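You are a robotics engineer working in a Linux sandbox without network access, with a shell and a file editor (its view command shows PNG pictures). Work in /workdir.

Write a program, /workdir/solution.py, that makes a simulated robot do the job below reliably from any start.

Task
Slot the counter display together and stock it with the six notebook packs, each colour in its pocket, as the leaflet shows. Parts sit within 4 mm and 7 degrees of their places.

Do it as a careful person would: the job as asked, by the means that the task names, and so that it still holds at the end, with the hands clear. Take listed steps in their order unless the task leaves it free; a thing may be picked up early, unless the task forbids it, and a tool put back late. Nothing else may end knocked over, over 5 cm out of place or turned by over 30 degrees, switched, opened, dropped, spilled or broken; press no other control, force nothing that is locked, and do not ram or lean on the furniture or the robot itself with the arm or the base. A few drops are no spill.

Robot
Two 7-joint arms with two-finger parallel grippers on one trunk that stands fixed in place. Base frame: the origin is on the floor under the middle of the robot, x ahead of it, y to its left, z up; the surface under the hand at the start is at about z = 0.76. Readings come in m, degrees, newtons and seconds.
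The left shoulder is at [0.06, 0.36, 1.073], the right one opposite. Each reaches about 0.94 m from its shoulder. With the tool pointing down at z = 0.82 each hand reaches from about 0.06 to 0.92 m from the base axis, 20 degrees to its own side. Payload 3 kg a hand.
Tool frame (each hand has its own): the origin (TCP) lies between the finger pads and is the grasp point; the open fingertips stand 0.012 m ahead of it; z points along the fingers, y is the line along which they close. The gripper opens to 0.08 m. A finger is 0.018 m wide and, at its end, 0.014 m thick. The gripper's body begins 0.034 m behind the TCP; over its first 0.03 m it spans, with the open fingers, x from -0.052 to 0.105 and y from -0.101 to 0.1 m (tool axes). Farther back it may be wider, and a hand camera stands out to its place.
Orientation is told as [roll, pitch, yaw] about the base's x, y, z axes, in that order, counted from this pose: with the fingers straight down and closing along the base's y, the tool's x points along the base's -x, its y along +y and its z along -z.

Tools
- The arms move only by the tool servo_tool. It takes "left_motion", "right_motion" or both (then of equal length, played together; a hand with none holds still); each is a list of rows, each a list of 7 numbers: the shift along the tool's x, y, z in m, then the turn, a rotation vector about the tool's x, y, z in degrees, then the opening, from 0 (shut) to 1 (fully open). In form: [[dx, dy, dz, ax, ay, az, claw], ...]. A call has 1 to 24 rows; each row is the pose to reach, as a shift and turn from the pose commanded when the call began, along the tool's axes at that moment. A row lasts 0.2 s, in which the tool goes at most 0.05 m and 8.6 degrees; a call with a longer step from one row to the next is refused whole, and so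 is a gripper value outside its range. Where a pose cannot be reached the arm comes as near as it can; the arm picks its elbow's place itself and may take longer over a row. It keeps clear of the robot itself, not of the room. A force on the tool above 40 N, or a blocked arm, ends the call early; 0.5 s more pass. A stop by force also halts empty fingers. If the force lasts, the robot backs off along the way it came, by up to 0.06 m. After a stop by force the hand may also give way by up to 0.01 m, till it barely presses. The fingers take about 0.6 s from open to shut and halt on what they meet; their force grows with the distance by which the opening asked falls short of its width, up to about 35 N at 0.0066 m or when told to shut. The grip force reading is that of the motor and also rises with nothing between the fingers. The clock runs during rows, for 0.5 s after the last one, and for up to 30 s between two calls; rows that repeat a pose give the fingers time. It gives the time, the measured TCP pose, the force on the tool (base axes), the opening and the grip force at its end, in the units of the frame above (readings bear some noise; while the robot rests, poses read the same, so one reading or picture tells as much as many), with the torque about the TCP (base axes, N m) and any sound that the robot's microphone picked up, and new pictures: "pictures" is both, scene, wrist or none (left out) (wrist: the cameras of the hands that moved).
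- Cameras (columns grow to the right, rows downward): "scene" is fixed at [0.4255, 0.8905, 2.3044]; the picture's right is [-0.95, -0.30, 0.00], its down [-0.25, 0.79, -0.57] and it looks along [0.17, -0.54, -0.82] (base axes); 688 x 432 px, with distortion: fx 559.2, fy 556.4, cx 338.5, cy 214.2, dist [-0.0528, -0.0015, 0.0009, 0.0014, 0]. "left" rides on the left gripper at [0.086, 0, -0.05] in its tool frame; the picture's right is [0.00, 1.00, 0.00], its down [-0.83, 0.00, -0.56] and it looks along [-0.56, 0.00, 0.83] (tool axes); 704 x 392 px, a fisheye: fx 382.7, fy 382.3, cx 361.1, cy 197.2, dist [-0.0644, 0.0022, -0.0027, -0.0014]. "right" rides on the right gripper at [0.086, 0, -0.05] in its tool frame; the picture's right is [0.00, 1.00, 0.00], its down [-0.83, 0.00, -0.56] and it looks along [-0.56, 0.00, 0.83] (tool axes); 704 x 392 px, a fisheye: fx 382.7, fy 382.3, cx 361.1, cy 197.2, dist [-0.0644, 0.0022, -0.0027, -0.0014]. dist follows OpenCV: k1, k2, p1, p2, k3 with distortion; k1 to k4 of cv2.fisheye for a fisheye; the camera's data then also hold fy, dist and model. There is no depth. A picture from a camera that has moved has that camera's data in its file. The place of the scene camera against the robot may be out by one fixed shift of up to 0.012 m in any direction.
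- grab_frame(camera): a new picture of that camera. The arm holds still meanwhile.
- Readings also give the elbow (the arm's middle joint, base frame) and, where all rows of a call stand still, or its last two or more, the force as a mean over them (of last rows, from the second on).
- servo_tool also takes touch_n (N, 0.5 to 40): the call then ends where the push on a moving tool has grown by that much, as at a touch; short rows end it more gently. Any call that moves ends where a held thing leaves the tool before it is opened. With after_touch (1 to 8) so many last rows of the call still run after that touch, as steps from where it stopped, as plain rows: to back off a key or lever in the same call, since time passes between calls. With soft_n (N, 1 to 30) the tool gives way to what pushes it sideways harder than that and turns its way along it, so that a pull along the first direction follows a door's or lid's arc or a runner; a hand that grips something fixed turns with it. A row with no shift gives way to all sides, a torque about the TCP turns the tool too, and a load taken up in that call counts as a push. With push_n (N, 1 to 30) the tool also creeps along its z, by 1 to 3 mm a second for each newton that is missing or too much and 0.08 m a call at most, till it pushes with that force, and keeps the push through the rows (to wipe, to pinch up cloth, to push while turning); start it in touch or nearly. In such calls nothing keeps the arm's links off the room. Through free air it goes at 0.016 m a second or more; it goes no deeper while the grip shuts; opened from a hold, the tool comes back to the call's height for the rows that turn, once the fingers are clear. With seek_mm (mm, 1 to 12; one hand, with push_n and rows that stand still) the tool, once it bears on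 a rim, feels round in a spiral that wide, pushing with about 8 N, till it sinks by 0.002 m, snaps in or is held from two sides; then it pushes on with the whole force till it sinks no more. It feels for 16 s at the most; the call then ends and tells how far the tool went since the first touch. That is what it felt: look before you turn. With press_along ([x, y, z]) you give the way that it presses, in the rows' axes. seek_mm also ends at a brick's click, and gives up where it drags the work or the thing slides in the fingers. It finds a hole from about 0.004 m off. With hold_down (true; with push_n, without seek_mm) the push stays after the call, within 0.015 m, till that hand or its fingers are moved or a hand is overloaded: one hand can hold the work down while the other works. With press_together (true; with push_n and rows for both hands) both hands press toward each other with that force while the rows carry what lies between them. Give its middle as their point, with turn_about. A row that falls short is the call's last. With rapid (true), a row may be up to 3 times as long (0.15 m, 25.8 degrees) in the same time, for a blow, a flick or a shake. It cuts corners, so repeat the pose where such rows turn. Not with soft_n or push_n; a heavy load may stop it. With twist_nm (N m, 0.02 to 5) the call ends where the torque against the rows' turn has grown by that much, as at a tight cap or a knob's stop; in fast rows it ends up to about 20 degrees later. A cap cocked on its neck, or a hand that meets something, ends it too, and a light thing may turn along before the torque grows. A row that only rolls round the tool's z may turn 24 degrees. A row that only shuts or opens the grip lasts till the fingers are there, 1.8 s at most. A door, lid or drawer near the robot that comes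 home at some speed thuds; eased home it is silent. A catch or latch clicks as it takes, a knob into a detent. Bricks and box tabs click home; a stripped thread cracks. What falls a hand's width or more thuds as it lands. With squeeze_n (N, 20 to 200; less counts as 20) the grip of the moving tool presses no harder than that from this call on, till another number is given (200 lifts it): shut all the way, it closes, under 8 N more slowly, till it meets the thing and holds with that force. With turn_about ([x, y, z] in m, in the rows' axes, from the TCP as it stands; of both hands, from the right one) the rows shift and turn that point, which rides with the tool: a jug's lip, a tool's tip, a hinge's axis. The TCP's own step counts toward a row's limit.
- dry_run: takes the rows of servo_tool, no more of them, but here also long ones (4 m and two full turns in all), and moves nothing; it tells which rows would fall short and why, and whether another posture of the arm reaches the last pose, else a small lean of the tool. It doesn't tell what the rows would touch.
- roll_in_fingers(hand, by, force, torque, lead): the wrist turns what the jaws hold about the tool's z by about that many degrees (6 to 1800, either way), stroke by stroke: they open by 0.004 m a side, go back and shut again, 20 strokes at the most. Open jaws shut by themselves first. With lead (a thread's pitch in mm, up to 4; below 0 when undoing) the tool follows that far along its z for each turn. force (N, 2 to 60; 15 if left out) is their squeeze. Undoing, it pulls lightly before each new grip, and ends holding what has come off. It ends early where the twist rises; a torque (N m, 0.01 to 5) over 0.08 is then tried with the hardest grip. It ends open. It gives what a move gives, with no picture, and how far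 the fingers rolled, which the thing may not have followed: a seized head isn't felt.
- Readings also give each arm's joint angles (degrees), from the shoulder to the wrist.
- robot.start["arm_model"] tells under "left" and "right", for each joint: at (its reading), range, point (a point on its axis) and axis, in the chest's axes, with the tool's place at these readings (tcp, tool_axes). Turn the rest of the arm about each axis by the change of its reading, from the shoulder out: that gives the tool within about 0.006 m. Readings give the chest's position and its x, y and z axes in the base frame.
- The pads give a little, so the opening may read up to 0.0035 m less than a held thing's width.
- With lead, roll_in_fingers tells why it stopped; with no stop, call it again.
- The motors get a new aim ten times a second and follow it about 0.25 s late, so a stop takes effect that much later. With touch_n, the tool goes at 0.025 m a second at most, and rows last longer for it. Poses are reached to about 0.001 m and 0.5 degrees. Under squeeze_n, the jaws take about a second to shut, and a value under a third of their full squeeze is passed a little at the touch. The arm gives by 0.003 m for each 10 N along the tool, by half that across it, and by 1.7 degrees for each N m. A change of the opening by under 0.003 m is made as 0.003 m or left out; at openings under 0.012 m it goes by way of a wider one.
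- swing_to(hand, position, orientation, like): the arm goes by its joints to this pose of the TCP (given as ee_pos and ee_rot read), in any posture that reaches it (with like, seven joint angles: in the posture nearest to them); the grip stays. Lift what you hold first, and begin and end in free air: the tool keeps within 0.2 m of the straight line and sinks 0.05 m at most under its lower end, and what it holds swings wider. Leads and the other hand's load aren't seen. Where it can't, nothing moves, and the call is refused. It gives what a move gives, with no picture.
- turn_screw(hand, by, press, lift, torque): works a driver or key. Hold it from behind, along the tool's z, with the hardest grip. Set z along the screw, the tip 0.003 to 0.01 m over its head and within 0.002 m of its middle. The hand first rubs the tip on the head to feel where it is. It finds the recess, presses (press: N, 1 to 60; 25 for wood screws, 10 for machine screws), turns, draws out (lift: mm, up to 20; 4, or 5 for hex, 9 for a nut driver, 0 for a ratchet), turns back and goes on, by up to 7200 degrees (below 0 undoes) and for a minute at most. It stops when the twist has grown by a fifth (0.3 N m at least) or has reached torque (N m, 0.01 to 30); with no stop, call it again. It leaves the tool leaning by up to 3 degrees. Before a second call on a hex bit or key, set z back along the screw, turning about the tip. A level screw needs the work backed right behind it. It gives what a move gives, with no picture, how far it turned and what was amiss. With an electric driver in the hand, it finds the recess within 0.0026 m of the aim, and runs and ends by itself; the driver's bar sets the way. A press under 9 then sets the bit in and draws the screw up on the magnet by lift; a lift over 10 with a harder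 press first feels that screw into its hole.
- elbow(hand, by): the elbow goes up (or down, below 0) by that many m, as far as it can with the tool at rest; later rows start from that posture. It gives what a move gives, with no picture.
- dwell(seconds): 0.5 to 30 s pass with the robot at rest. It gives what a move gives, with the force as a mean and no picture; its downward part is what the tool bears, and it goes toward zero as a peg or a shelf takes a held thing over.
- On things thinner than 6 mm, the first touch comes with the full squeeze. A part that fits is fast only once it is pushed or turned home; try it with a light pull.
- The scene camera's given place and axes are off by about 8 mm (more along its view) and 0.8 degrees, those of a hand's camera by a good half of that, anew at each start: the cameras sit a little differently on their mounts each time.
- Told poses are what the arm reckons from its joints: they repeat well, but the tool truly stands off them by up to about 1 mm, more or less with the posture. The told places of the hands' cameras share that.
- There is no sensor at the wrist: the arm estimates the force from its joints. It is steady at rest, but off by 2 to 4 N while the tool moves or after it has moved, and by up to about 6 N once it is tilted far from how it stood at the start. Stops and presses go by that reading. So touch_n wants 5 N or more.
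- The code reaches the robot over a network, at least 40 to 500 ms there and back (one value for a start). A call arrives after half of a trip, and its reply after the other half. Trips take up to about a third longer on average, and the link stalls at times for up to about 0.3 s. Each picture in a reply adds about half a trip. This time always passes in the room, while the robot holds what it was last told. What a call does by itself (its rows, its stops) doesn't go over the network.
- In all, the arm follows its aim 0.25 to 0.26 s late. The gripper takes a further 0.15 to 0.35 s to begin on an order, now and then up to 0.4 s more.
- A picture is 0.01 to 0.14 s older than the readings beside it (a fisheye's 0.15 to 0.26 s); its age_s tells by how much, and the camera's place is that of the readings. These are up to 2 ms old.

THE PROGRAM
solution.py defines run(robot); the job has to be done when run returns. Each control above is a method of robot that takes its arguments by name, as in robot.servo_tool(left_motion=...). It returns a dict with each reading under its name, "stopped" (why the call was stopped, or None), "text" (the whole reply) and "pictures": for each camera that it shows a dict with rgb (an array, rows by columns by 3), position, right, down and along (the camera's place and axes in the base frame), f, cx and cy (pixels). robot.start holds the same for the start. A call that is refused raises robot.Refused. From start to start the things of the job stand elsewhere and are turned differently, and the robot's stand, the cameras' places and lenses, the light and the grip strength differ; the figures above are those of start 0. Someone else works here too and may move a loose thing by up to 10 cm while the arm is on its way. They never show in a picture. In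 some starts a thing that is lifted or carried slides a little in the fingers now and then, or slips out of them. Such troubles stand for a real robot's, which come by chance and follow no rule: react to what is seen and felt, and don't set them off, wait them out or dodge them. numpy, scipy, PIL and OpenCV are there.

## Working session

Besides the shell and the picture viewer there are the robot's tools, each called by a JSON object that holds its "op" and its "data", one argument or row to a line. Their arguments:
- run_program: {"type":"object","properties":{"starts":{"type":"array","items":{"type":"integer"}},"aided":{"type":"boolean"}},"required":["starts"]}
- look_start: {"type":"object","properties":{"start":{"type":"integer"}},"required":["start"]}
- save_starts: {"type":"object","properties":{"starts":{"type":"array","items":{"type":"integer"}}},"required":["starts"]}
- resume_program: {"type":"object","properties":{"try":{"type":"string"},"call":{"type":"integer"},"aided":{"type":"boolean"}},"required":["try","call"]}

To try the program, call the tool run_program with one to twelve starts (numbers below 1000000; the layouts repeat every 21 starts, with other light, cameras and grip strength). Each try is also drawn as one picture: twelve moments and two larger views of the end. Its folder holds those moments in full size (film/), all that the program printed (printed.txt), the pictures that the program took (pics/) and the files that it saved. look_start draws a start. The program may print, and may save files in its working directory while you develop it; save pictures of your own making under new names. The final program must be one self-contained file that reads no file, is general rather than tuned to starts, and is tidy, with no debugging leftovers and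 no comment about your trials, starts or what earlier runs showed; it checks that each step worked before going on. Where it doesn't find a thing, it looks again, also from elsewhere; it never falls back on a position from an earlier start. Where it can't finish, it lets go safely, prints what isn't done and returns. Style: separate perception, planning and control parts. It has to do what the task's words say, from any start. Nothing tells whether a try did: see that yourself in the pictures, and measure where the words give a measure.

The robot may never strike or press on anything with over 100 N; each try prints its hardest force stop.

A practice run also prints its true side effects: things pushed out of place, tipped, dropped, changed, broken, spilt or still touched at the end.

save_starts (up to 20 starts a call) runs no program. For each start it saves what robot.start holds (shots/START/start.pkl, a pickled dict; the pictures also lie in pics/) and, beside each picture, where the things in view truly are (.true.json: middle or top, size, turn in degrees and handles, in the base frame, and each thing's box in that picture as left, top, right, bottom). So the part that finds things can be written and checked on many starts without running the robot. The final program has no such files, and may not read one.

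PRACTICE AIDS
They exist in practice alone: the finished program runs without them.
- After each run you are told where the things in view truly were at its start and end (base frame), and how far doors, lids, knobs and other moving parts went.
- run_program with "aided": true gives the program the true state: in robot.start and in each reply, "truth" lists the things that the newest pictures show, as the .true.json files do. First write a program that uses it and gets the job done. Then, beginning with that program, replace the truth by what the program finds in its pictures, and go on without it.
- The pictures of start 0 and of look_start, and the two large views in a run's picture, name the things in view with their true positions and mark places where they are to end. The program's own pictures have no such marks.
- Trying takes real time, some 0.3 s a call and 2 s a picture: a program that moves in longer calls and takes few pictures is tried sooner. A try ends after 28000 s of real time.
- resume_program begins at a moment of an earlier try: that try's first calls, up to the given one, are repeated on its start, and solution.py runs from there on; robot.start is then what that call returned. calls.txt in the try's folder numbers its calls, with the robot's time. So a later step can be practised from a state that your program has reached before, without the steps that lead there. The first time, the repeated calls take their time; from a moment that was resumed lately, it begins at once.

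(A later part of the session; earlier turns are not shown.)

```bash
cd /workdir && cat src/e_job.py | tail -n +421; cat src/d_control.py
```

```text
            return False
        paths, place = plan
        if any(len(free_run(hand, path, table.scene(without=[plinth]))) < len(path) for hand, path in paths.items()):
            hands = [body for path in paths.values() for tool in path for body in hand_bodies(tool, 0)]
            self.clear_away(swept_by(plinth, goal) + hands)
        self.hover({hand: path[0] for hand, path in paths.items()})
        down = {hand: [raised(path[0], lift) for lift in np.linspace(0.045, 0, 10)] for hand, path in paths.items()}
        if not arms.follow(down, touch_n=10):
            arms.follow(paths)
        self.rise_and_see(HANDS, plinth, place)
        return True

    def calibrate(self):
        plinth, views = self.table.display[0], []
        for hand in HANDS:
            for bearing, distance in ((0, 0.24), (85, 0.3), (160, 0.24), (60, 0.2)):
                views.append(self.look_at(hand, plinth.middle, (bearing, bearing - 20, bearing + 20),
                                          distances=distance + np.array([0, 0.04, 0.08, 0.14]), slants=((60, 0),)))
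        self.locate(plinth, views)
        if self.table.calibrate(views, [self.table.display]) < 0.75:
            raise Trouble("the cameras do not agree on the plinth")
        self.table.slack = 0.0005

    def fixtures(self, rack):
        """The things round a rack that cannot be set aside."""
        return [body for group in (self.table.display, *self.table.racks) if group is not rack for body in group]

    def slide_rack(self, rack, place):
        """Slides a rack over the table by one of the parts in it."""
        self.clear_away([Body(rack[0].kind, place)])
        hand = self.take(lambda: plan_handle(rack, place, self.table.scene(without=rack)), rack[0].name)
        motion = place @ inverse(rack[0].pose)
        self.arms.follow({hand: leg(hand, self.arms.aim[hand], motion @ self.arms.aim[hand], 0.005, 2)})
        self.let_go(hand)
        self.rise_and_see([hand], rack[0], place)

    def pull_rack(self, rack):
        place = plan_pull(rack, self.homes.setdefault(rack[0], rack[0].pose), self.fixtures(rack))
        if place is not None:
            self.slide_rack(rack, place)

    def return_racks(self):
        """A rack goes back as soon as its far parts are out."""
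        for rack in self.table.racks[:2]:
            home = self.homes.get(rack[0], rack[0].pose)
            if rack[1:] and gap_between(rack[0].pose, home)[0] > 0.03 and all_handy(rack, home, self.fixtures(rack)):
                self.slide_rack(rack, home)

    # ---- Fitting a part

    def goal_for(self, part, step):
        table = self.table
        return Goal(part, table.display[0].pose @ step.place, table.scene(), POCKETED.get(part.kind, 0.0))

    def grasp_for(self, part, step, scene=None):
        return plan_grasp(part, scene or self.table.scene(), self.goal_for(part, step))

    def choose(self, step):
        """The handiest part for the step; of the panels, the foremost."""
        parts = [part for part in self.table.scene(without=self.table.display) if part.name == step.name]
        return min(parts, key=lambda part: (part.kind != "panel" and cost_of(self.grasp_for(part, step)), part.middle[0]))

    def make_handy(self, step):
        """Makes room round a part that has no plain grasp, or draws its rack nearer. The near post
        is the handle of the stand, and so it waits till the far one is in reach."""
        table, part = self.table, step.part
        group = table.group_of(part)
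        if group in table.loose:
            if plan_pick(part, table.scene(), self.goal_for(part, step)) is None:
                self.clear_away([Body("reach", pose(part.middle), Shape().block(0.2, 0.2, 0.1, -0.1))])
            return
        for wanted in group[1:] if part.kind == "post" else [part]:
            if self.grasp_for(wanted, step) is None:
                grasp = self.grasp_for(wanted, step, [*table.display, *table.racked])
                if grasp is None:
                    self.pull_rack(group)
                else:
                    self.clear_away(hand_bodies(wanted.pose @ grasp.grip, FULL_OPENING))

    def height_over(self, hand, place):
        """How high the held part is over that place on the plinth."""
        return (self.arms.tool(hand) - self.table.display[0].pose @ place @ self.held[hand].grip)[2, 3]

    def carry_over(self, hand, place, lift):
        return self.table.display[0].pose @ raised(place, lift) @ self.held[hand].grip

    def measure_hold(self, hand, watcher):
        """Measures how the part sits in the fingers and where the display stands, from the holding
        hand's view and the other's."""
        hold, views, tool = self.held[hand], [self.view(hand), watcher], self.arms.tool(hand)
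        hold.part.pose = tool @ inverse(hold.flat_grip)
        self.locate(self.table.display[0], views, 0.004)
        if not self.table.measure_held(views, hold.part, tool):
            raise Trouble(f"the {hold.part.name} is not to be seen in the fingers")
        hold.grip = inverse(hold.part.pose) @ tool

    def align(self, hand, place, lift):
        """Brings the held part that high over its place, till the pictures show it there."""
        part = self.held[hand].part
        foot = part.shape.ends
        for _ in range(3):
            self.measure_hold(hand, self.view(OTHER[hand]))
            goal = self.table.display[0].pose @ raised(place, lift)
            miss = np.abs(apply(goal, foot) - apply(part.pose, foot))[:, :2].max()
            self.arms.settle(hand, goal @ self.held[hand].grip, apply(inverse(self.held[hand].grip), foot[1]))
            if miss < 0.0012:
                return

    def insert(self, hand, place):
        """Brings the held part into its place, as far down as the fingers have room. Returns how
        far it has yet to slide."""
        table, hold = self.table, self.held[hand]
        part, plinth = hold.part, table.display[0]
        entering = entering_pose(part.kind, place, hand)
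        low = lift_for([Body(part.kind, np.eye(4))], plinth.pose @ entering, table.display, 0.004)
        low += 0.003 * (part.kind == "post")
        high = low + 0.04
        self.go(hand, self.carry_over(hand, entering, high))
        bearings = {"panel": (70, 55, 85), "post": (100, 115, 85)}.get(part.kind, (45, 30, 60))
        upright = hand_bodies(self.carry_over(hand, place, 0), 0) if part.kind == "post" else []
        watcher = self.look_at(OTHER[hand], apply(plinth.pose @ entering, (0, 0, low + 0.02)), bearings, keep_off=upright)
        for attempt in range(1 if part.kind == "header" else 4):
            offset = OFFSETS[part.misses % len(OFFSETS)]
            self.measure_hold(hand, self.view(OTHER[hand]) if attempt else watcher)
            self.arms.straight(hand, self.carry_over(hand, entering, max(low, self.height_over(hand, entering))))
            descent = leg(hand, self.arms.aim[hand], self.carry_over(hand, entering, low), 0.0033)
            if self.arms.follow({hand: descent}, touch_n=8):
                if part.kind == "post":
                    self.note_length(hand, entering)
            else:
                self.align(hand, pose(offset) @ entering, low)
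                drop = max(lift_for(hand_movers(opening), self.carry_over(hand, place, 0), table.display, 0.0015)
                           for opening in (hold.width, hold.gape))
                if drop > POCKETED.get(part.kind, 0.0) + GUIDED.get(part.kind, 0.004):
                    raise Trouble(f"the {part.name} has slid in the fingers")
                if part.kind == "panel":
                    self.slot_in(hand, entering, place)
                elif part.kind == "post":
                    self.plug_in(hand, entering, place)
                elif part.kind in POCKETED:
                    self.slide_in(hand, place, drop, offset)
                elif part.kind in BOARD_HEIGHT:
                    self.work_in(hand, place, drop)
                else:
                    self.lower(hand, self.height_over(hand, place) + 0.0035)
                if self.has_gone_in(hand, place, drop):
                    return drop
            part.misses += 1
            self.arms.straight(hand, raised(self.arms.aim[hand], high - self.height_over(hand, entering)), 0.01)
        raise Trouble(f"the {part.name} does not go in")

    def has_gone_in(self, hand, place, drop):
        """A plate that catches at one end turns in the fingers, and so it is looked at once more."""
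        part = self.held[hand].part
        most = POST_SLOT / 2 if part.kind == "header" else max(drop + 0.003, SEATED)
        if not part.thin or self.height_over(hand, place) >= most:
            return self.height_over(hand, place) < most
        self.measure_hold(hand, self.view(OTHER[hand]))
        heights = (apply(part.pose, part.shape.ends) - apply(self.table.display[0].pose @ place, part.shape.ends))[:, 2]
        return heights.max() < most + 0.002

    def work_in(self, hand, place, drop):
        """Lowers the held part into its place. Where it catches, it is wiggled under a light push."""
        part = self.held[hand].part
        for _ in range(4):
            height = self.height_over(hand, place)
            self.lower(hand, height - (drop or -0.0035), 8, [height - NOTCH_ENTRY] * (part.kind in BOARD_HEIGHT))
            height = self.height_over(hand, place)
            if height < max(drop + 0.003, SEATED):
                return
            self.arms.wiggle(hand, raised(self.table.display[0].pose @ place, height), 0.002)
            if not max(drop + 0.003, SEATED) < self.height_over(hand, place) < height - 0.002:
                return

    def slide_in(self, hand, place, drop, offset):
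        """A pocket's back wall is higher than its front: the part keeps off that wall till it is
        past its top, and then goes down close along it."""
        arms = self.arms
        if self.lower(hand, min(0.011, self.height_over(hand, place) - drop)) < 0.002:
            shift = self.table.display[0].pose[:3, :3] @ (0.002 * EY - offset)
            arms.follow({hand: [pose(shift) @ arms.aim[hand]] * 2})
            if self.height_over(hand, place) > drop + 0.001:
                self.work_in(hand, place, drop)

    def slot_in(self, hand, entering, place):
        """A panel's back corner finds the slot first; then its foot follows and is levelled."""
        arms, across = self.arms, self.table.display[0].pose[:3, 0]
        grip, deep = self.held[hand].grip, SLOT_DEPTH - 0.012
        for width in (0, 0.003, 0.0045):
            if self.height_over(hand, entering) > deep + 0.003:
                if width:
                    sweep = [across * width * share - 0.001 * EZ for share in np.sin(np.linspace(0, 2 * np.pi, 21))]
                    arms.follow({hand: [pose(shift) @ arms.aim[hand] for shift in sweep]})
                self.lower(hand, self.height_over(hand, entering) - deep, 6)
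        if self.height_over(hand, entering) <= deep + 0.003:
            level = arms.aim[hand] @ inverse(entering @ grip) @ place @ grip
            arms.follow({hand: leg(hand, arms.aim[hand], level, 0.002, 0.8)})
            self.lower(hand, self.height_over(hand, place) + 0.0035)

    def note_length(self, hand, entering):
        """A leaning post that touches the rim of its hole shows how far it reaches out of the
        fingers. Returns by how much that was misjudged."""
        hold, error = self.held[hand], self.height_over(hand, entering) - (SLOT_DEPTH - 0.0015)
        hold.grip = raised(hold.grip, error)
        return abs(error)

    def plug_in(self, hand, entering, place):
        """A post's lowest corner dips into the hole and is led into that corner of it; then the
        post is set upright and goes down."""
        arms, way = self.arms, self.table.display[0].pose[:3, :3] @ post_corner(hand)
        if self.lower(hand, self.height_over(hand, entering) - 0.012, 6) > 0.001:
            if self.note_length(hand, entering) > 0.006:
                return
            slope = np.tan(np.radians(POST_LEAN))
            shifts = np.outer(np.linspace(0, POST_INSET + 0.0035, 8), way - slope * EZ) + 0.0003 * EZ
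            arms.follow({hand: [pose(shift) @ arms.aim[hand] for shift in shifts]})
            if self.lower(hand, self.height_over(hand, entering) - 0.0125, 6) > 0.0015:
                return
        upright = self.carry_over(hand, place, self.height_over(hand, entering))
        arms.follow({hand: leg(hand, arms.aim[hand], upright, 0.005, 1.2)})
        self.lower(hand, self.height_over(hand, place) + 0.0035)

    def release(self, hand, place, drop):
        """Lets the part go in its place. Where it has a way to slide yet, the fingers guide it."""
        hold = self.held[hand]
        hold.part.pose = self.table.display[0].pose @ place
        self.table.display.append(hold.part)
        if drop:
            self.arms.set_opening(hand, hold.width + 0.003)
        self.let_go(hand)
        self.arms.set_opening(hand, FULL_OPENING)

    def check(self, step, views):
        """Measures where the step's part has come to stand on the display."""
        self.locate(self.table.display[0], views, 0.004)
        if not (self.table.measure_fitted(views, step.part) and self.table.sits(step.part, step.place)):
            self.table.lose(step.part)
            raise Trouble(f"the {step.name} does not sit in its place")

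    def true_up(self, step):
        """Looks at a post from its side and from the front. If it leans, sets it upright between the fingers."""
        arms, table, post = self.arms, self.table, step.part
        hands = [hand for hand in HANDS if hand not in self.held]
        hand = max(hands, key=lambda hand: -SIDE[hand] * step.place[0, 3])
        for attempt in range(3):
            views = [self.look_at(hand, post.middle + 0.07 * EZ, (bearing, bearing - 15, bearing + 15)) for bearing in (100, 15)]
            self.check(step, views)
            if post.fallen:
                post.pose = right_way_round(views, post, table.scene(), post.pose)
                if not table.sits(post, step.place):
                    table.remove(post)
                    table.loose.append([post])
                    raise Trouble("a post is in the wrong way round")
            place = table.display[0].pose @ step.place
            grasp = plan_true_up(post, place, table.scene(without=[post]), hands) if leans(post) else None
            if grasp is None or attempt == 2:
                break
            hand, tool = grasp.hand, place @ grasp.grip
            self.go(hand, backed_off(tool, STAND_OFF))
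            arms.set_opening(hand, grasp.gape)
            if not arms.probe(hand, np.outer(cautious_steps(STAND_OFF, [STAND_OFF]), tool[:3, 2])):
                for opening in (POST_SIDE + 0.008, POST_SIDE + 0.002, grasp.gape):
                    arms.set_opening(hand, opening)
                post.pose = turned_like(post, place)
            arms.straight(hand, backed_off(tool, STAND_OFF), 0.012)
        if leans(post):
            raise Trouble("a post leans")
        post.pose = turned_like(post, place)

    def fit(self, step):
        if [step] != self.steps_left()[:1]:
            return
        if step.part is None:
            step.part = self.choose(step)
        for hand in HANDS:
            if hand in self.held and self.held[hand].part is not step.part:
                self.put_aside(hand)
            if hand not in self.held and self.arms.wound_up(hand):
                self.rest(hand)
        if step.name == "header":
            for hand in self.held:
                self.rest(hand)
            for post in (step for step in self.steps if step.name == "post"):
                self.true_up(post)
        if not self.held:
            self.make_handy(step)
        hand, place = self.pick(step.part, self.goal_for(step.part, step))
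        place = inverse(self.table.display[0].pose) @ place
        self.release(hand, place, self.insert(hand, place))
        self.check(step, [self.view(hand), self.view(OTHER[hand])])

    # ---- The whole job

    def steps_left(self):
        return [step for step in self.steps if step.part not in self.table.display]

    def recover(self, afresh):
        """Brings hands and beliefs back in order after a step that went wrong; afresh, also the postures."""
        table = self.table
        self.free_hands()
        for hand in HANDS:
            if afresh:
                self.rest(hand, afresh)
        for hand, hold in list(self.held.items()):
            if hold.part not in [step.part for step in self.steps]:
                self.put_aside(hand)
        for part in list(table.lost):
            steps = [step for step in self.steps_left() if step.name == part.name]
            part.homes += [table.display[0].pose @ step.place for step in steps]
            self.search_for(part)
            for step in steps:
                if table.sits(part, step.place):
                    for other in steps:
                        other.part = part if other is step else None
                    table.remove(part)
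                    table.display.append(part)

    def persist(self, action, *arguments):
        """Does one thing, with fresh attempts where it goes wrong."""
        fell_short = False
        for attempt in range(ATTEMPTS):
            try:
                if attempt:
                    self.recover(fell_short)
                return action(*arguments)
            except Trouble as trouble:
                if attempt == ATTEMPTS - 1:
                    raise
                print(f"Trying again: {trouble}.")
                fell_short = isinstance(trouble, FellShort)

    def work(self):
        for action in (self.survey, self.bring_plinth, self.calibrate):
            self.persist(action)
        while self.steps_left():
            self.persist(self.fit, self.steps_left()[0])
            self.persist(self.return_racks)

    def finish(self):
        """Puts down what is still held, and takes the hands clear."""
        with suppress(Trouble):
            self.free_hands()
        for hand in HANDS:
            with suppress(Trouble):
                if hand in self.held:
                    self.put_aside(hand)
                self.rest(hand)


def run(robot):
    job = Job(robot)
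    try:
        job.work()
        print("The display is built and stocked.")
    except Trouble as trouble:
        print(f"Giving up: {trouble}. Not in place: {', '.join(step.name for step in job.steps_left())}.")
    finally:
        job.finish()


# ======================================================================================
# CONTROL
# ======================================================================================

GIVE = 0.0004                                   # of an arm, for each newton
PLAIN_POSTURE = [30, -30, 0, 140, 0, 65, 30]


class Trouble(Exception):
    """A step did not go as planned."""


class FellShort(Trouble):
    """A hand came only near to its goal."""


class Arms:
    """Moves the arms through poses of the base frame, and keeps their latest readings."""

    ROWS = 22

    def __init__(self, robot):
        self.robot, self.state = robot, robot.start
        self.aim = {hand: self.tool(hand) for hand in HANDS}
        self.claw = {hand: min(1.0, self.opening(hand) / FULL_OPENING) for hand in HANDS}
        self.gripping = set()

    def call(self, control, **arguments):
        try:
            return getattr(self.robot, control)(**arguments)
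        except self.robot.Refused as refusal:
            raise Trouble(f"the robot refused: {refusal}") from refusal

    def tool(self, hand):
        roll, pitch, yaw = self.state[f"{hand}_ee_rot"]
        return pose(self.state[f"{hand}_ee_pos"], yaw, pitch, roll) @ DOWN

    def opening(self, hand):
        return self.state[f"{hand}_gripper_width"]

    def force(self, hand):
        return np.array(self.state[f"{hand}_contact_force"])

    def holds(self, hand):
        """Whether something keeps the fingers wider apart than they were told."""
        return self.opening(hand) > self.claw[hand] * FULL_OPENING + 0.0018

    def picture(self, hand):
        return self.call("grab_frame", camera=hand)["pictures"][hand]

    def play(self, pieces, **options):
        motions = {f"{hand}_motion": [[*pose_step(inverse(self.aim[hand]) @ tool).tolist(), self.claw[hand]]
                                      for tool in piece] for hand, piece in pieces.items()}
        self.state = self.call("servo_tool", **motions, **options)
        for hand, piece in pieces.items():
            self.aim[hand] = self.tool(hand) if self.state["stopped"] else piece[-1]

    def follow(self, paths, **options):
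        """Takes each hand through its poses, one row each. Returns why it stopped early, if so."""
        for first in range(0, max(map(len, paths.values())), self.ROWS):
            self.play({hand: path[first:first + self.ROWS] for hand, path in paths.items()}, **options)
            for hand in self.gripping:
                if not self.holds(hand):
                    raise Trouble(f"the {hand} hand has lost what it held")
            if self.state["stopped"]:
                return self.state["stopped"]
        return None

    def travel(self, hand, path):
        """A move through free air."""
        stopped = self.follow({hand: path})
        distance, angle = gap_between(self.tool(hand), path[-1])
        if not stopped and (distance > 0.002 or angle > 1):
            self.aim[hand] = self.tool(hand)
            stopped = self.follow({hand: leg(hand, self.aim[hand], path[-1]) + path[-1:]})
            distance, angle = gap_between(self.tool(hand), path[-1])
        if stopped:
            raise Trouble(f"the {hand} hand was {stopped}")
        if distance > 0.008 or angle > 3:
            self.aim[hand] = self.tool(hand)
            raise FellShort(f"the {hand} hand fell short of its goal")
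        self.aim[hand] = blend(self.aim[hand], self.tool(hand), 0.3)

    def straight(self, hand, goal, step=0.03):
        self.travel(hand, leg(hand, self.aim[hand], goal, step))

    def wound_up(self, hand):
        """Whether the elbow has wandered off to one side."""
        return not -80 < self.state[f"{hand}_joint angles"][2] < 25

    def unwind(self, hand, tool):
        """Takes up the plain posture for this pose; the hand may swing wide meanwhile."""
        turn = Rotation.from_matrix((tool @ DOWN)[:3, :3]).as_euler("xyz", degrees=True)
        self.state = self.call("swing_to", hand=hand, position=tool[:3, 3].tolist(), orientation=turn.tolist(),
                               like=PLAIN_POSTURE)
        self.aim[hand] = self.tool(hand) if self.state["stopped"] else tool

    def settle(self, hand, goal, point, tolerance=0.0003):
        """Goes to the pose, then trims it till a point of the tool's frame reads as in place."""
        self.straight(hand, goal, 0.015)
        for _ in range(3):
            miss = apply(goal, point) - apply(self.tool(hand), point)
            if np.linalg.norm(miss) < tolerance:
                break
            self.follow({hand: [pose(0.8 * miss) @ self.aim[hand]] * 2})

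    def probe(self, hand, shifts, newtons=8.0):
        """Moves through shifts from the present aim till the tool touches. Tells whether it did."""
        return self.follow({hand: [pose(shift) @ self.aim[hand] for shift in shifts]}, touch_n=newtons) is not None

    def wiggle(self, hand, frame, width):
        """Presses down lightly while the tool sways along and about the axes of a level frame."""
        phases = np.linspace(0, 2 * np.pi, self.ROWS + 1)[1:]
        sways = [pose((0.5 * width * np.sin(3 * phase), width * np.sin(2 * phase), 0), 200 * width * np.sin(3 * phase))
                 for phase in phases]
        self.follow({hand: [frame @ sway @ inverse(frame) @ self.aim[hand] for sway in sways]},
                    push_n=7, press_along=(-self.aim[hand][2, :3]).tolist())
        self.aim[hand] = raised(self.tool(hand), -GIVE * max(0, self.force(hand)[2]))

    def draw(self, hand, shifts, newtons):
        """Presses down on what the hand touches while it makes these shifts."""
        path = [pose(shift) @ self.aim[hand] for shift in shifts]
        self.follow({hand: path[:1] * 2 + path}, push_n=newtons, press_along=(-self.aim[hand][2, :3]).tolist())
        self.aim[hand] = self.tool(hand)

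    def set_opening(self, hand, width, squeeze=200):
        claw = float(np.clip(width / FULL_OPENING, 0, 1))
        if claw != self.claw[hand]:
            self.claw[hand] = claw
            self.play({hand: [self.aim[hand]] * 2}, squeeze_n=squeeze)
```

```bash
cd /workdir && cat src/c_planning.py | head -380
```

```text
# ======================================================================================
# PLANNING
# ======================================================================================

DOWN = np.diag([-1.0, 1.0, -1.0, 1.0])          # the tool with its fingers straight down
SIDE = {"left": 1, "right": -1}
OTHER = {"left": "right", "right": "left"}
SHOULDER = {hand: np.array([0.06, 0.36 * SIDE[hand], 1.073]) for hand in HANDS}
UPPER_ARM, FOREARM, FOREARM_KINK, WRIST_OFFSET, WRIST_TO_TCP = 0.3266, 0.3928, 12.0, 0.088, 0.207
LONGEST_STRETCH, SHORTEST_STRETCH, FARTHEST_ACROSS = 0.711, 0.24, 0.22
TWIST_MIDDLE, TWIST_SPAN = -45.0, 157.0         # of the last joint
MOST_BEND, MOST_ROLL = 135.0, 115.0             # between forearm and tool, and about the forearm
STEEPEST = 67.0                                 # the tool's tilt near to things
STAND_OFF = 0.065                               # of a hand that looks at what it is about to grip
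APPROACH = (0, 0.015, 0.03, STAND_OFF)          # where its room is checked on the way in
WAY_IN = 0.008                                  # from fingertips to a part, when they begin to feel their way
HANDS_APART, WRISTS_APART, ARMS_APART = 0.025, 0.2, 0.05
CAMERA_IN_TOOL, CAMERA_DIP = np.array([0.086, 0, -0.05]), 56.0


def tool_pose(position, yaw=0.0, pitch=0.0):
    return pose(position, yaw, pitch) @ DOWN


def backed_off(tool, distance):
    return tool @ pose((0, 0, -distance))


def dot(first, second):
    return (first * second).sum(-1, keepdims=True)


def tilt_of(tools):
    """How far the fingers point away from straight down."""
    return np.degrees(np.arccos(np.clip(-tools[..., 2, 2], -1, 1)))


class Wrist:
    """How an arm with its elbow up holds the tool, or each of several tools."""

    def __init__(self, hand, tools):
        axis = tools[..., :3, 2]
        forearm = flange = tools[..., :3, 3] - WRIST_TO_TCP * axis - SHOULDER[hand]
        for _ in range(2):
            out = unit(forearm - dot(forearm, axis) * axis)
            centre = flange - WRIST_OFFSET * out
            length = np.sqrt(dot(centre, centre))
            cosine = (length ** 2 + FOREARM ** 2 - UPPER_ARM ** 2) / (2 * length * FOREARM)
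            droop = np.arccos(np.clip(cosine, -1, 1)) + np.radians(FOREARM_KINK)
            under = unit(centre * centre[..., 2:] / length ** 2 - EZ)
            forearm = centre / length * np.cos(droop) + under * np.sin(droop)
        twist = np.degrees(np.arctan2(-dot(out, tools[..., :3, 1]), -dot(out, tools[..., :3, 0])))[..., 0]
        self.stretch, self.twist = length[..., 0], wrap(SIDE[hand] * twist - TWIST_MIDDLE)
        self.bend = np.degrees(np.arccos(np.clip(dot(forearm, axis)[..., 0], -1, 1)))
        self.roll = np.degrees(np.arccos(np.clip(dot(unit(np.cross(forearm, axis)), unit(np.cross(EZ, centre)))[..., 0], -1, 1)))
        self.forearm, inward = np.zeros(tools.shape), SIDE[hand] * np.cross(axis, out)
        self.forearm[..., :3, :] = np.stack([np.cross(inward, forearm), inward, forearm, centre + SHOULDER[hand]], -1)
        self.forearm[..., 3, 3] = 1


def reaches(hand, tools):
    wrist = Wrist(hand, tools)
    easy = (tilt_of(tools) < 8) | (wrist.roll <= np.minimum(4 * wrist.bend - 45, MOST_ROLL)) & (wrist.bend <= MOST_BEND)
    return (easy & (SHORTEST_STRETCH <= wrist.stretch) & (wrist.stretch <= LONGEST_STRETCH)
            & (np.abs(wrist.twist) <= TWIST_SPAN) & (SIDE[hand] * wrist.forearm[..., 1, 3] >= -FARTHEST_ACROSS))


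def within_reach(hand, tool):
    """The pose, drawn toward the shoulder as far as the arm's length demands."""
    for _ in range(6):
        excess = Wrist(hand, tool).stretch - LONGEST_STRETCH
        if excess <= 0:
            break
        tool = pose(unit((SHOULDER[hand] - tool[:3, 3]) * (1, 1, 0)) * (excess + 0.0003)) @ tool
    return tool


def leg(hand, start, end, step=0.04, turn=7.5):
    """Poses along a straight line, with the tool turning the way round that the wrist can go."""
    def coordinates(tool):
        tilt = unit(np.cross(-EZ, tool[:3, 2])) * tilt_of(tool)
        out = tool[:3, 3] - SHOULDER[hand]
        middle = np.degrees(np.arctan2(out[1], out[0])) + TWIST_MIDDLE * SIDE[hand]
        yaw = yaw_of(step_pose([0, 0, 0, *-tilt]) @ tool @ DOWN)
        return np.r_[tool[:3, 3], tilt[:2], middle + wrap(yaw - middle)]

    first, change = coordinates(start), coordinates(end) - coordinates(start)
    if gap_between(start, end)[1] < 10:
        change[5] = wrap(change[5])
    count = int(max(np.linalg.norm(change[:3]) / step, np.linalg.norm(change[3:]) / turn)) + 1
    return [step_pose([*values[:5], 0]) @ pose(yaw=values[5]) @ DOWN
            for values in (first + change * (i + 1) / count for i in range(count))]


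def box_gaps(first, second, poses):
    """For each pose of the first boxes in the frame of the second, a lower bound of their
    distance, from the axes that may separate them. Boxes come as (lows, highs)."""
    turns = poses[:, :3, :3]
    own, eye = turns.transpose(0, 2, 1), np.broadcast_to(np.eye(3), turns.shape)
    mixed = np.cross(eye[:, :, None], own[:, None] + (1e-7, 2e-7, 3e-7)).reshape(-1, 9, 3)
    axes = np.concatenate([eye, own, unit(mixed)], axis=1)
    middles = (first[0] + first[1]) / 2 @ own + poses[:, None, :3, 3]
    at_first = axes @ middles.transpose(0, 2, 1)
    half_first = np.abs(axes @ turns) @ (first[1] - first[0]).T / 2
    at_second, half_second = axes @ (second[0] + second[1]).T / 2, np.abs(axes) @ (second[1] - second[0]).T / 2
    gaps = np.abs(at_first[..., None] - at_second[:, :, None]) - half_first[..., None] - half_second[:, :, None]
    return gaps.max(1).min((1, 2))


def clearance(movers, poses, scene, most=0.06):
    """For each pose, the room between the scene and the bodies that ride in that pose's frame."""
    poses = np.reshape(poses, (-1, 4, 4))
    room = np.full(len(poses), most)
    for mover, body in itertools.product(movers, scene):
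        relative = inverse(body.pose) @ poses @ mover.pose
        middles = relative[:, :3, :3] @ mover.shape.middle + relative[:, :3, 3]
        outside = np.maximum(np.abs(middles - body.shape.middle) - body.shape.size / 2, 0)
        near = np.linalg.norm(outside, axis=1) - np.linalg.norm(mover.shape.size) / 2 < room
        if near.any():
            gaps = box_gaps((mover.shape.lows, mover.shape.highs), (body.shape.lows, body.shape.highs),
                            relative[near])
            room[near] = np.minimum(room[near], gaps)
    return room


def arm_room(hand, tools, scene):
    """The room that the forearm has, with the tool in each of these poses."""
    return clearance([Body("forearm", np.eye(4), LOWER_ARM)], Wrist(hand, np.array(tools)).forearm, scene, 0.02)


def arms_apart(*tools):
    """The room between the two arms, for each pair of poses of the left tool and the right one."""
    links = [((Body("forearm", np.eye(4), LOWER_ARM), Wrist(hand, poses).forearm), (Body("palm", np.eye(4), PALM), poses))
             for hand, poses in zip(HANDS, tools)]
    return np.min([clearance([left], np.linalg.inv(at_right) @ at_left, [right], 0.1)
                   for (left, at_left), (right, at_right) in itertools.product(*links)], axis=0)


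def room_for(body, places, scene, most=0.06):
    """The room that a body would have in each of these places."""
    return clearance([Body(body.kind, np.eye(4), body.shape)], places, scene, most)


def hand_movers(opening, hold=None):
    """The bodies that ride with a tool: the hand, and what it holds."""
    movers = hand_bodies(np.eye(4), opening)
    return movers + [Body(hold.part.kind, inverse(hold.grip))] if hold else movers


def route(hand, start, goal, movers, scene):
    """Up, across and down, at the lowest height that leaves enough room. Returns the poses and that room."""
    floor, scene = max(start[2, 3], goal[2, 3]), [*scene, TABLE]
    at_start, at_goal = clearance(movers, [start, goal], scene)
    wanted, best = min(0.04, 0.9 * at_goal), None
    for height in np.arange(floor, max(1.33, floor + 0.01), 0.02):
        corners = [start, *(within_reach(hand, raised(end, height - end[2, 3])) for end in (start, goal)), goal]
        pairs = list(zip(corners, corners[1:]))
        up, across, down = (clearance(movers, leg(hand, *pair, 0.012, 4), scene).min() for pair in pairs)
        up -= min(at_start, 0)
        room = min(across, wanted) + 3 * min(up, down, 0)
        if best is None or room > best[0] + 0.002:
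            best = room, min(across, up, down), pairs
        if room >= wanted or across >= wanted and up < 0:
            break
    _, room, pairs = best
    path = [tool for pair in pairs if max(gap_between(*pair)) > 1e-4 for tool in leg(hand, *pair)]
    return [within_reach(hand, tool) for tool in path[:-1]] + [goal], room


def way_out(part, tool, movers, scene):
    """The shift that lifts a gripped part from among the things round it."""
    axes = [axis * np.sign(axis[2]) for axis in part.pose[:3, :3].T]
    ways = [way for way in (*axes, EZ, -tool[:3, 2]) if way[2] > 0.5]

    def room_along(start, way):
        path = [pose(way * lift) @ start for lift in np.arange(0.006, 0.12, 0.008)]
        return np.minimum(clearance(movers, path, scene), 0.001).mean()

    way = max(ways, key=lambda way: room_along(tool, way) + 0.0005 * way[2])
    lifts = np.arange(0.035, 0.13, 0.015)
    return way * next((lift for lift in lifts if room_along(pose(way * lift) @ tool, EZ) > 0), lifts[-1])


def lift_for(movers, tool, scene, room):
    """How far the tool has to be raised till its bodies have that much room."""
    lifts = np.arange(0, 0.3, 0.001)
    enough = clearance(movers, [raised(tool, lift) for lift in lifts], scene, room + 0.001) >= room
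    return lifts[np.argmax(enough)]


class Grasp:
    """A way to take a part: the hand, the tool's pose in the part's frame, the width between
    the fingers and how far they reach down the part's sides; once it is chosen, also the part."""

    def __init__(self, hand, grip, width, depth, cost):
        self.hand, self.grip, self.width, self.depth, self.cost = hand, grip, width, depth, cost
        self.part, self.first_grip = None, grip

    @property
    def gape(self):
        """How far the fingers open round the part."""
        return min(FULL_OPENING, self.width + (0.006 if self.width == PACK_THICKNESS else 0.011))

    @property
    def flat_grip(self):
        """The grip as the pads allow it: the part lies flat between them, and can only slide and turn there."""
        return self.first_grip @ step_pose(pose_step(inverse(self.first_grip) @ self.grip) * (1, 0, 1, 0, 1, 0))

    def changed(self, **values):
        grasp = copy.copy(self)
        vars(grasp).update(values)
        return grasp


def both_ways(*values):
    return sorted({sign * value for value in values for sign in (-1, 1)})


# The plain grips on an upright part: places along its top edge, depths of the fingertips under
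# that edge, and turns of the tool about its closing line. Deep grips bear a part that slides a little.
PLAIN_GRIPS = {
    "panel": ((NOTCH_AT[-1],), (0.04, 0.032, 0.024), (0,)),
    **dict.fromkeys([*BOARD_HEIGHT, "header"],
                    (both_ways(0, 0.035, 0.05, 0.058, 0.068), (0.04, 0.032, 0.024, 0.018, 0.013), (0,))),
    "low riser": (both_ways(0, 0.015, 0.03), (0.024, 0.013), both_ways(0, 20)),
    "tall riser": (both_ways(0, 0.015, 0.03), (0.04, 0.026, 0.013), both_ways(0, 20)),
    "pack": (both_ways(0, 0.012, 0.024, 0.034), (0.036, 0.027, 0.0175), both_ways(0, 15, 30)),
    "post": (both_ways(0, 0.007), (0.04, 0.024), both_ways(*range(0, 70, 6))),
}


def grasps_along(shape, frame, width, alongs, depths, pitches):
    """The grasps over one side of a part. The frame's z points out of that side, its y is the closing line."""
    found = []
    for along, depth, pitch, yaw in itertools.product(alongs, depths, pitches, (0, 180)):
        grip = frame @ tool_pose((along, 0, FINGER_TIP - depth)) @ pose(pitch=pitch, yaw=yaw)
        sight = inverse(grip) @ pose(shape.middle)
        poor_view = sight[0, 3] > 0.002
        lever = np.linalg.norm(np.cross(grip[:3, 3] - shape.middle, frame[:3, 2]))
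        found.append(Grasp(None, grip, width, depth, 20 * lever - 100 * depth + abs(pitch) / 20 + 2 * poor_view))
    rooms = clearance(hand_movers(found[0].gape), [grasp.grip for grasp in found], [Body("part", np.eye(4), shape)])
    return [grasp.changed(hand=hand) for grasp, room in zip(found, rooms) if room > 0.0003 for hand in HANDS]


@functools.cache
def plain_grasps(kind):
    shape = SHAPES[kind]
    return grasps_along(shape, pose(shape.size * EZ), PACK_THICKNESS if kind == "pack" else shape.size[1], *PLAIN_GRIPS[kind])


def pinches(kind):
    """The blocks of a part that fit between the fingers, each with the axis along which they close."""
    shape = SHAPES[kind]
    low, high = shape.lows.min(0), shape.highs.max(0)
    if kind == "pack":
        return [(shape.lows[1] * (1, 1, 0), shape.highs[1], 1)]
    found = [(low, high, axis) for axis in range(3) if shape.size[axis] < FULL_OPENING - 0.004]
    if kind == "panel":
        found.append((low, np.array([2 * NOTCH_AT[0] - low[0], high[1], BOARD_HEIGHT["price board"] + SLOT_DEPTH]), 2))
    return found


def side_frames(low, high, closing):
    """The four sides of a block round its closing line: each one's frame, its length, and the depth under it."""
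    size, axes = high - low, np.eye(3)
    for out in (sign * axes[axis] for axis in range(3) if axis != closing for sign in (1, -1)):
        frame = pose((low + high + out * size) / 2)
        frame[:3, :3] = np.transpose([np.cross(axes[closing], out), axes[closing], out])
        yield frame, np.abs(frame[:3, 0]) @ size, np.abs(out) @ size


@functools.cache
def all_grasps(kind):
    """The grasps for a part that lies in any pose."""
    shape, found = SHAPES[kind], []
    for low, high, closing in pinches(kind):
        for frame, length, room in side_frames(low, high, closing):
            span = max(0.0, length / 2 - 0.012)
            alongs = np.linspace(-span, span, 1 + 2 * round(span / 0.024))
            depths = (0.002, 0.008) if room <= PLATE else [d for d in (0.012, 0.024, 0.038) if d < room + 0.011]
            pitches = both_ways(0, 15, 30) if room <= PLATE else both_ways(0, 20, 40, 60)
            found += grasps_along(shape, frame, round((high - low)[closing], 4), alongs, depths, pitches)
    on_part = [np.any(np.all((shape.lows - 0.003 < point) & (point < shape.highs + 0.003), axis=1))
               for point in (apply(grasp.grip, (0, 0, FINGER_TIP - min(grasp.depth / 2, 0.009))) for grasp in found)]
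    found = list(itertools.compress(found, on_part))
    return plain_grasps(kind) + [grasp.changed(cost=grasp.cost + 1.5 + 3 * (abs(grasp.grip[2, 1]) > 0.5)) for grasp in found]


def hold_for(part, grasp):
    """The opening to ask for and the hardest squeeze: the risers are light cartons."""
    if "riser" in part.kind:
        return grasp.width - 0.004, 20
    return 0.0, 24 if grasp.width == PACK_THICKNESS else 200


def in_reach(options, place):
    """The grasps with which their hands can come to the part there, hold it and lift it a little."""
    found = []
    for hand in HANDS:
        own = [grasp for grasp in options if grasp.hand == hand]
        tools = place @ np.reshape([grasp.grip for grasp in own], (-1, 4, 4))
        outside = tools @ step_pose(np.outer([-grasp.depth - WAY_IN for grasp in own], np.eye(6)[2]))
        able = (reaches(hand, tools) & reaches(hand, raised(tools, 0.035)) & reaches(hand, outside)
                & (tilt_of(tools) <= STEEPEST))
        strain = 3 * np.maximum(Wrist(hand, tools).stretch - 0.5, 0) + np.maximum(tilt_of(tools) - 30, 0) / 15
        found += [own[i].changed(cost=own[i].cost + strain[i]) for i in np.flatnonzero(able)]
    return found


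def with_room(options, place, scene, backs=(0,), least=0.0015, ample=0.0075):
    """The grasps whose hands have room there, and on the last stretch of their way in; the best first."""
    for back in backs:
        found = []
        for gape in {grasp.gape for grasp in options}:
            own = [grasp for grasp in options if grasp.gape == gape]
            tools = backed_off(place @ np.array([grasp.grip for grasp in own]), back)
            rooms = clearance(hand_movers(gape if back < STAND_OFF else FULL_OPENING), tools, scene, ample)
            found += [grasp.changed(cost=grasp.cost + (back == 0) * 200 * (ample - room))
                      for grasp, room in zip(own, rooms) if room >= least]
        options = found
    return sorted(options, key=lambda grasp: grasp.cost)


def usable(options, place, scene, backs=(0,), least=0.0015):
    """The grasps for which hand and forearm have reach and room with the part at that place."""
    found = []
    options = with_room(in_reach(options, place), place, [*scene, TABLE], backs, least, least + 0.006)
    for hand in HANDS:
        own = [grasp for grasp in options if grasp.hand == hand]
        if own:
            tools = place @ np.array([grasp.grip for grasp in own])
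            rooms = [arm_room(hand, backed_off(tools, back), [*scene, TABLE]) for back in {0, max(backs)}]
            found += itertools.compress(own, np.min(rooms, axis=0) >= 0.005)
    return sorted(found, key=lambda grasp: grasp.cost)


def ways_to_take(part, options, scene, least=0.0015):
    """The grasps with which the part can be taken where it is; those that have snagged come last.
    A board that leans toward the part gives way to the fingers."""
    def snags(grasp):
        return sum(np.abs(grasp.grip - grip).max() < 0.4 and gap_between(grasp.grip, grip)[0] < 0.02 for grip in part.snags)

    leaning = [body for body in scene if body is not part and body.thin and leans(body)]
    firm = [body for body in scene if body is not part and body not in leaning]
    firm += [Body(body.kind, as_gripped(body)) for body in leaning]
    options = usable(options, as_gripped(part), firm, APPROACH, least)
    options = with_room(options, as_gripped(part), leaning, least=-0.006, ample=least)
    return sorted((grasp.changed(part=part, cost=grasp.cost + 2.5 * snags(grasp)) for grasp in options), key=cost_of)


class Goal:
    """Where a part is to go: its poses there, the things round it, and from how high it may be let go."""

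    def __init__(self, part, place, scene, drop=0.0):
        self.places, self.drop = [place @ turn for turn in turns_of(part)], drop
        self.scene = [body for body in scene if body is not part]

    def ways(self, options, least=0.0015, backs=(0,)):
        """The grasps that suit the goal, each with the pose that it gives the part; the best first."""
        found = [(grasp, place) for place in self.places
                 for grasp in usable(options, raised(place, self.drop), self.scene, backs, least)]
        return sorted(found, key=lambda way: way[0].cost)


def plan_grasp(part, scene, goal=None, least=0.0015):
    """The best plain grasp that has reach and room both where the part is and at its goal."""
    options = ways_to_take(part, plain_grasps(part.kind), scene, least)
    if goal is not None:
        options = [grasp for grasp, _ in goal.ways(options)]
    return options[0] if options else None


def cost_of(grasp):
    return np.inf if grasp is None else grasp.cost


def plan_pick(part, scene, goal):
    """A grasp for a part in any pose: one that suits the goal, or else one that leads to such a grasp
```

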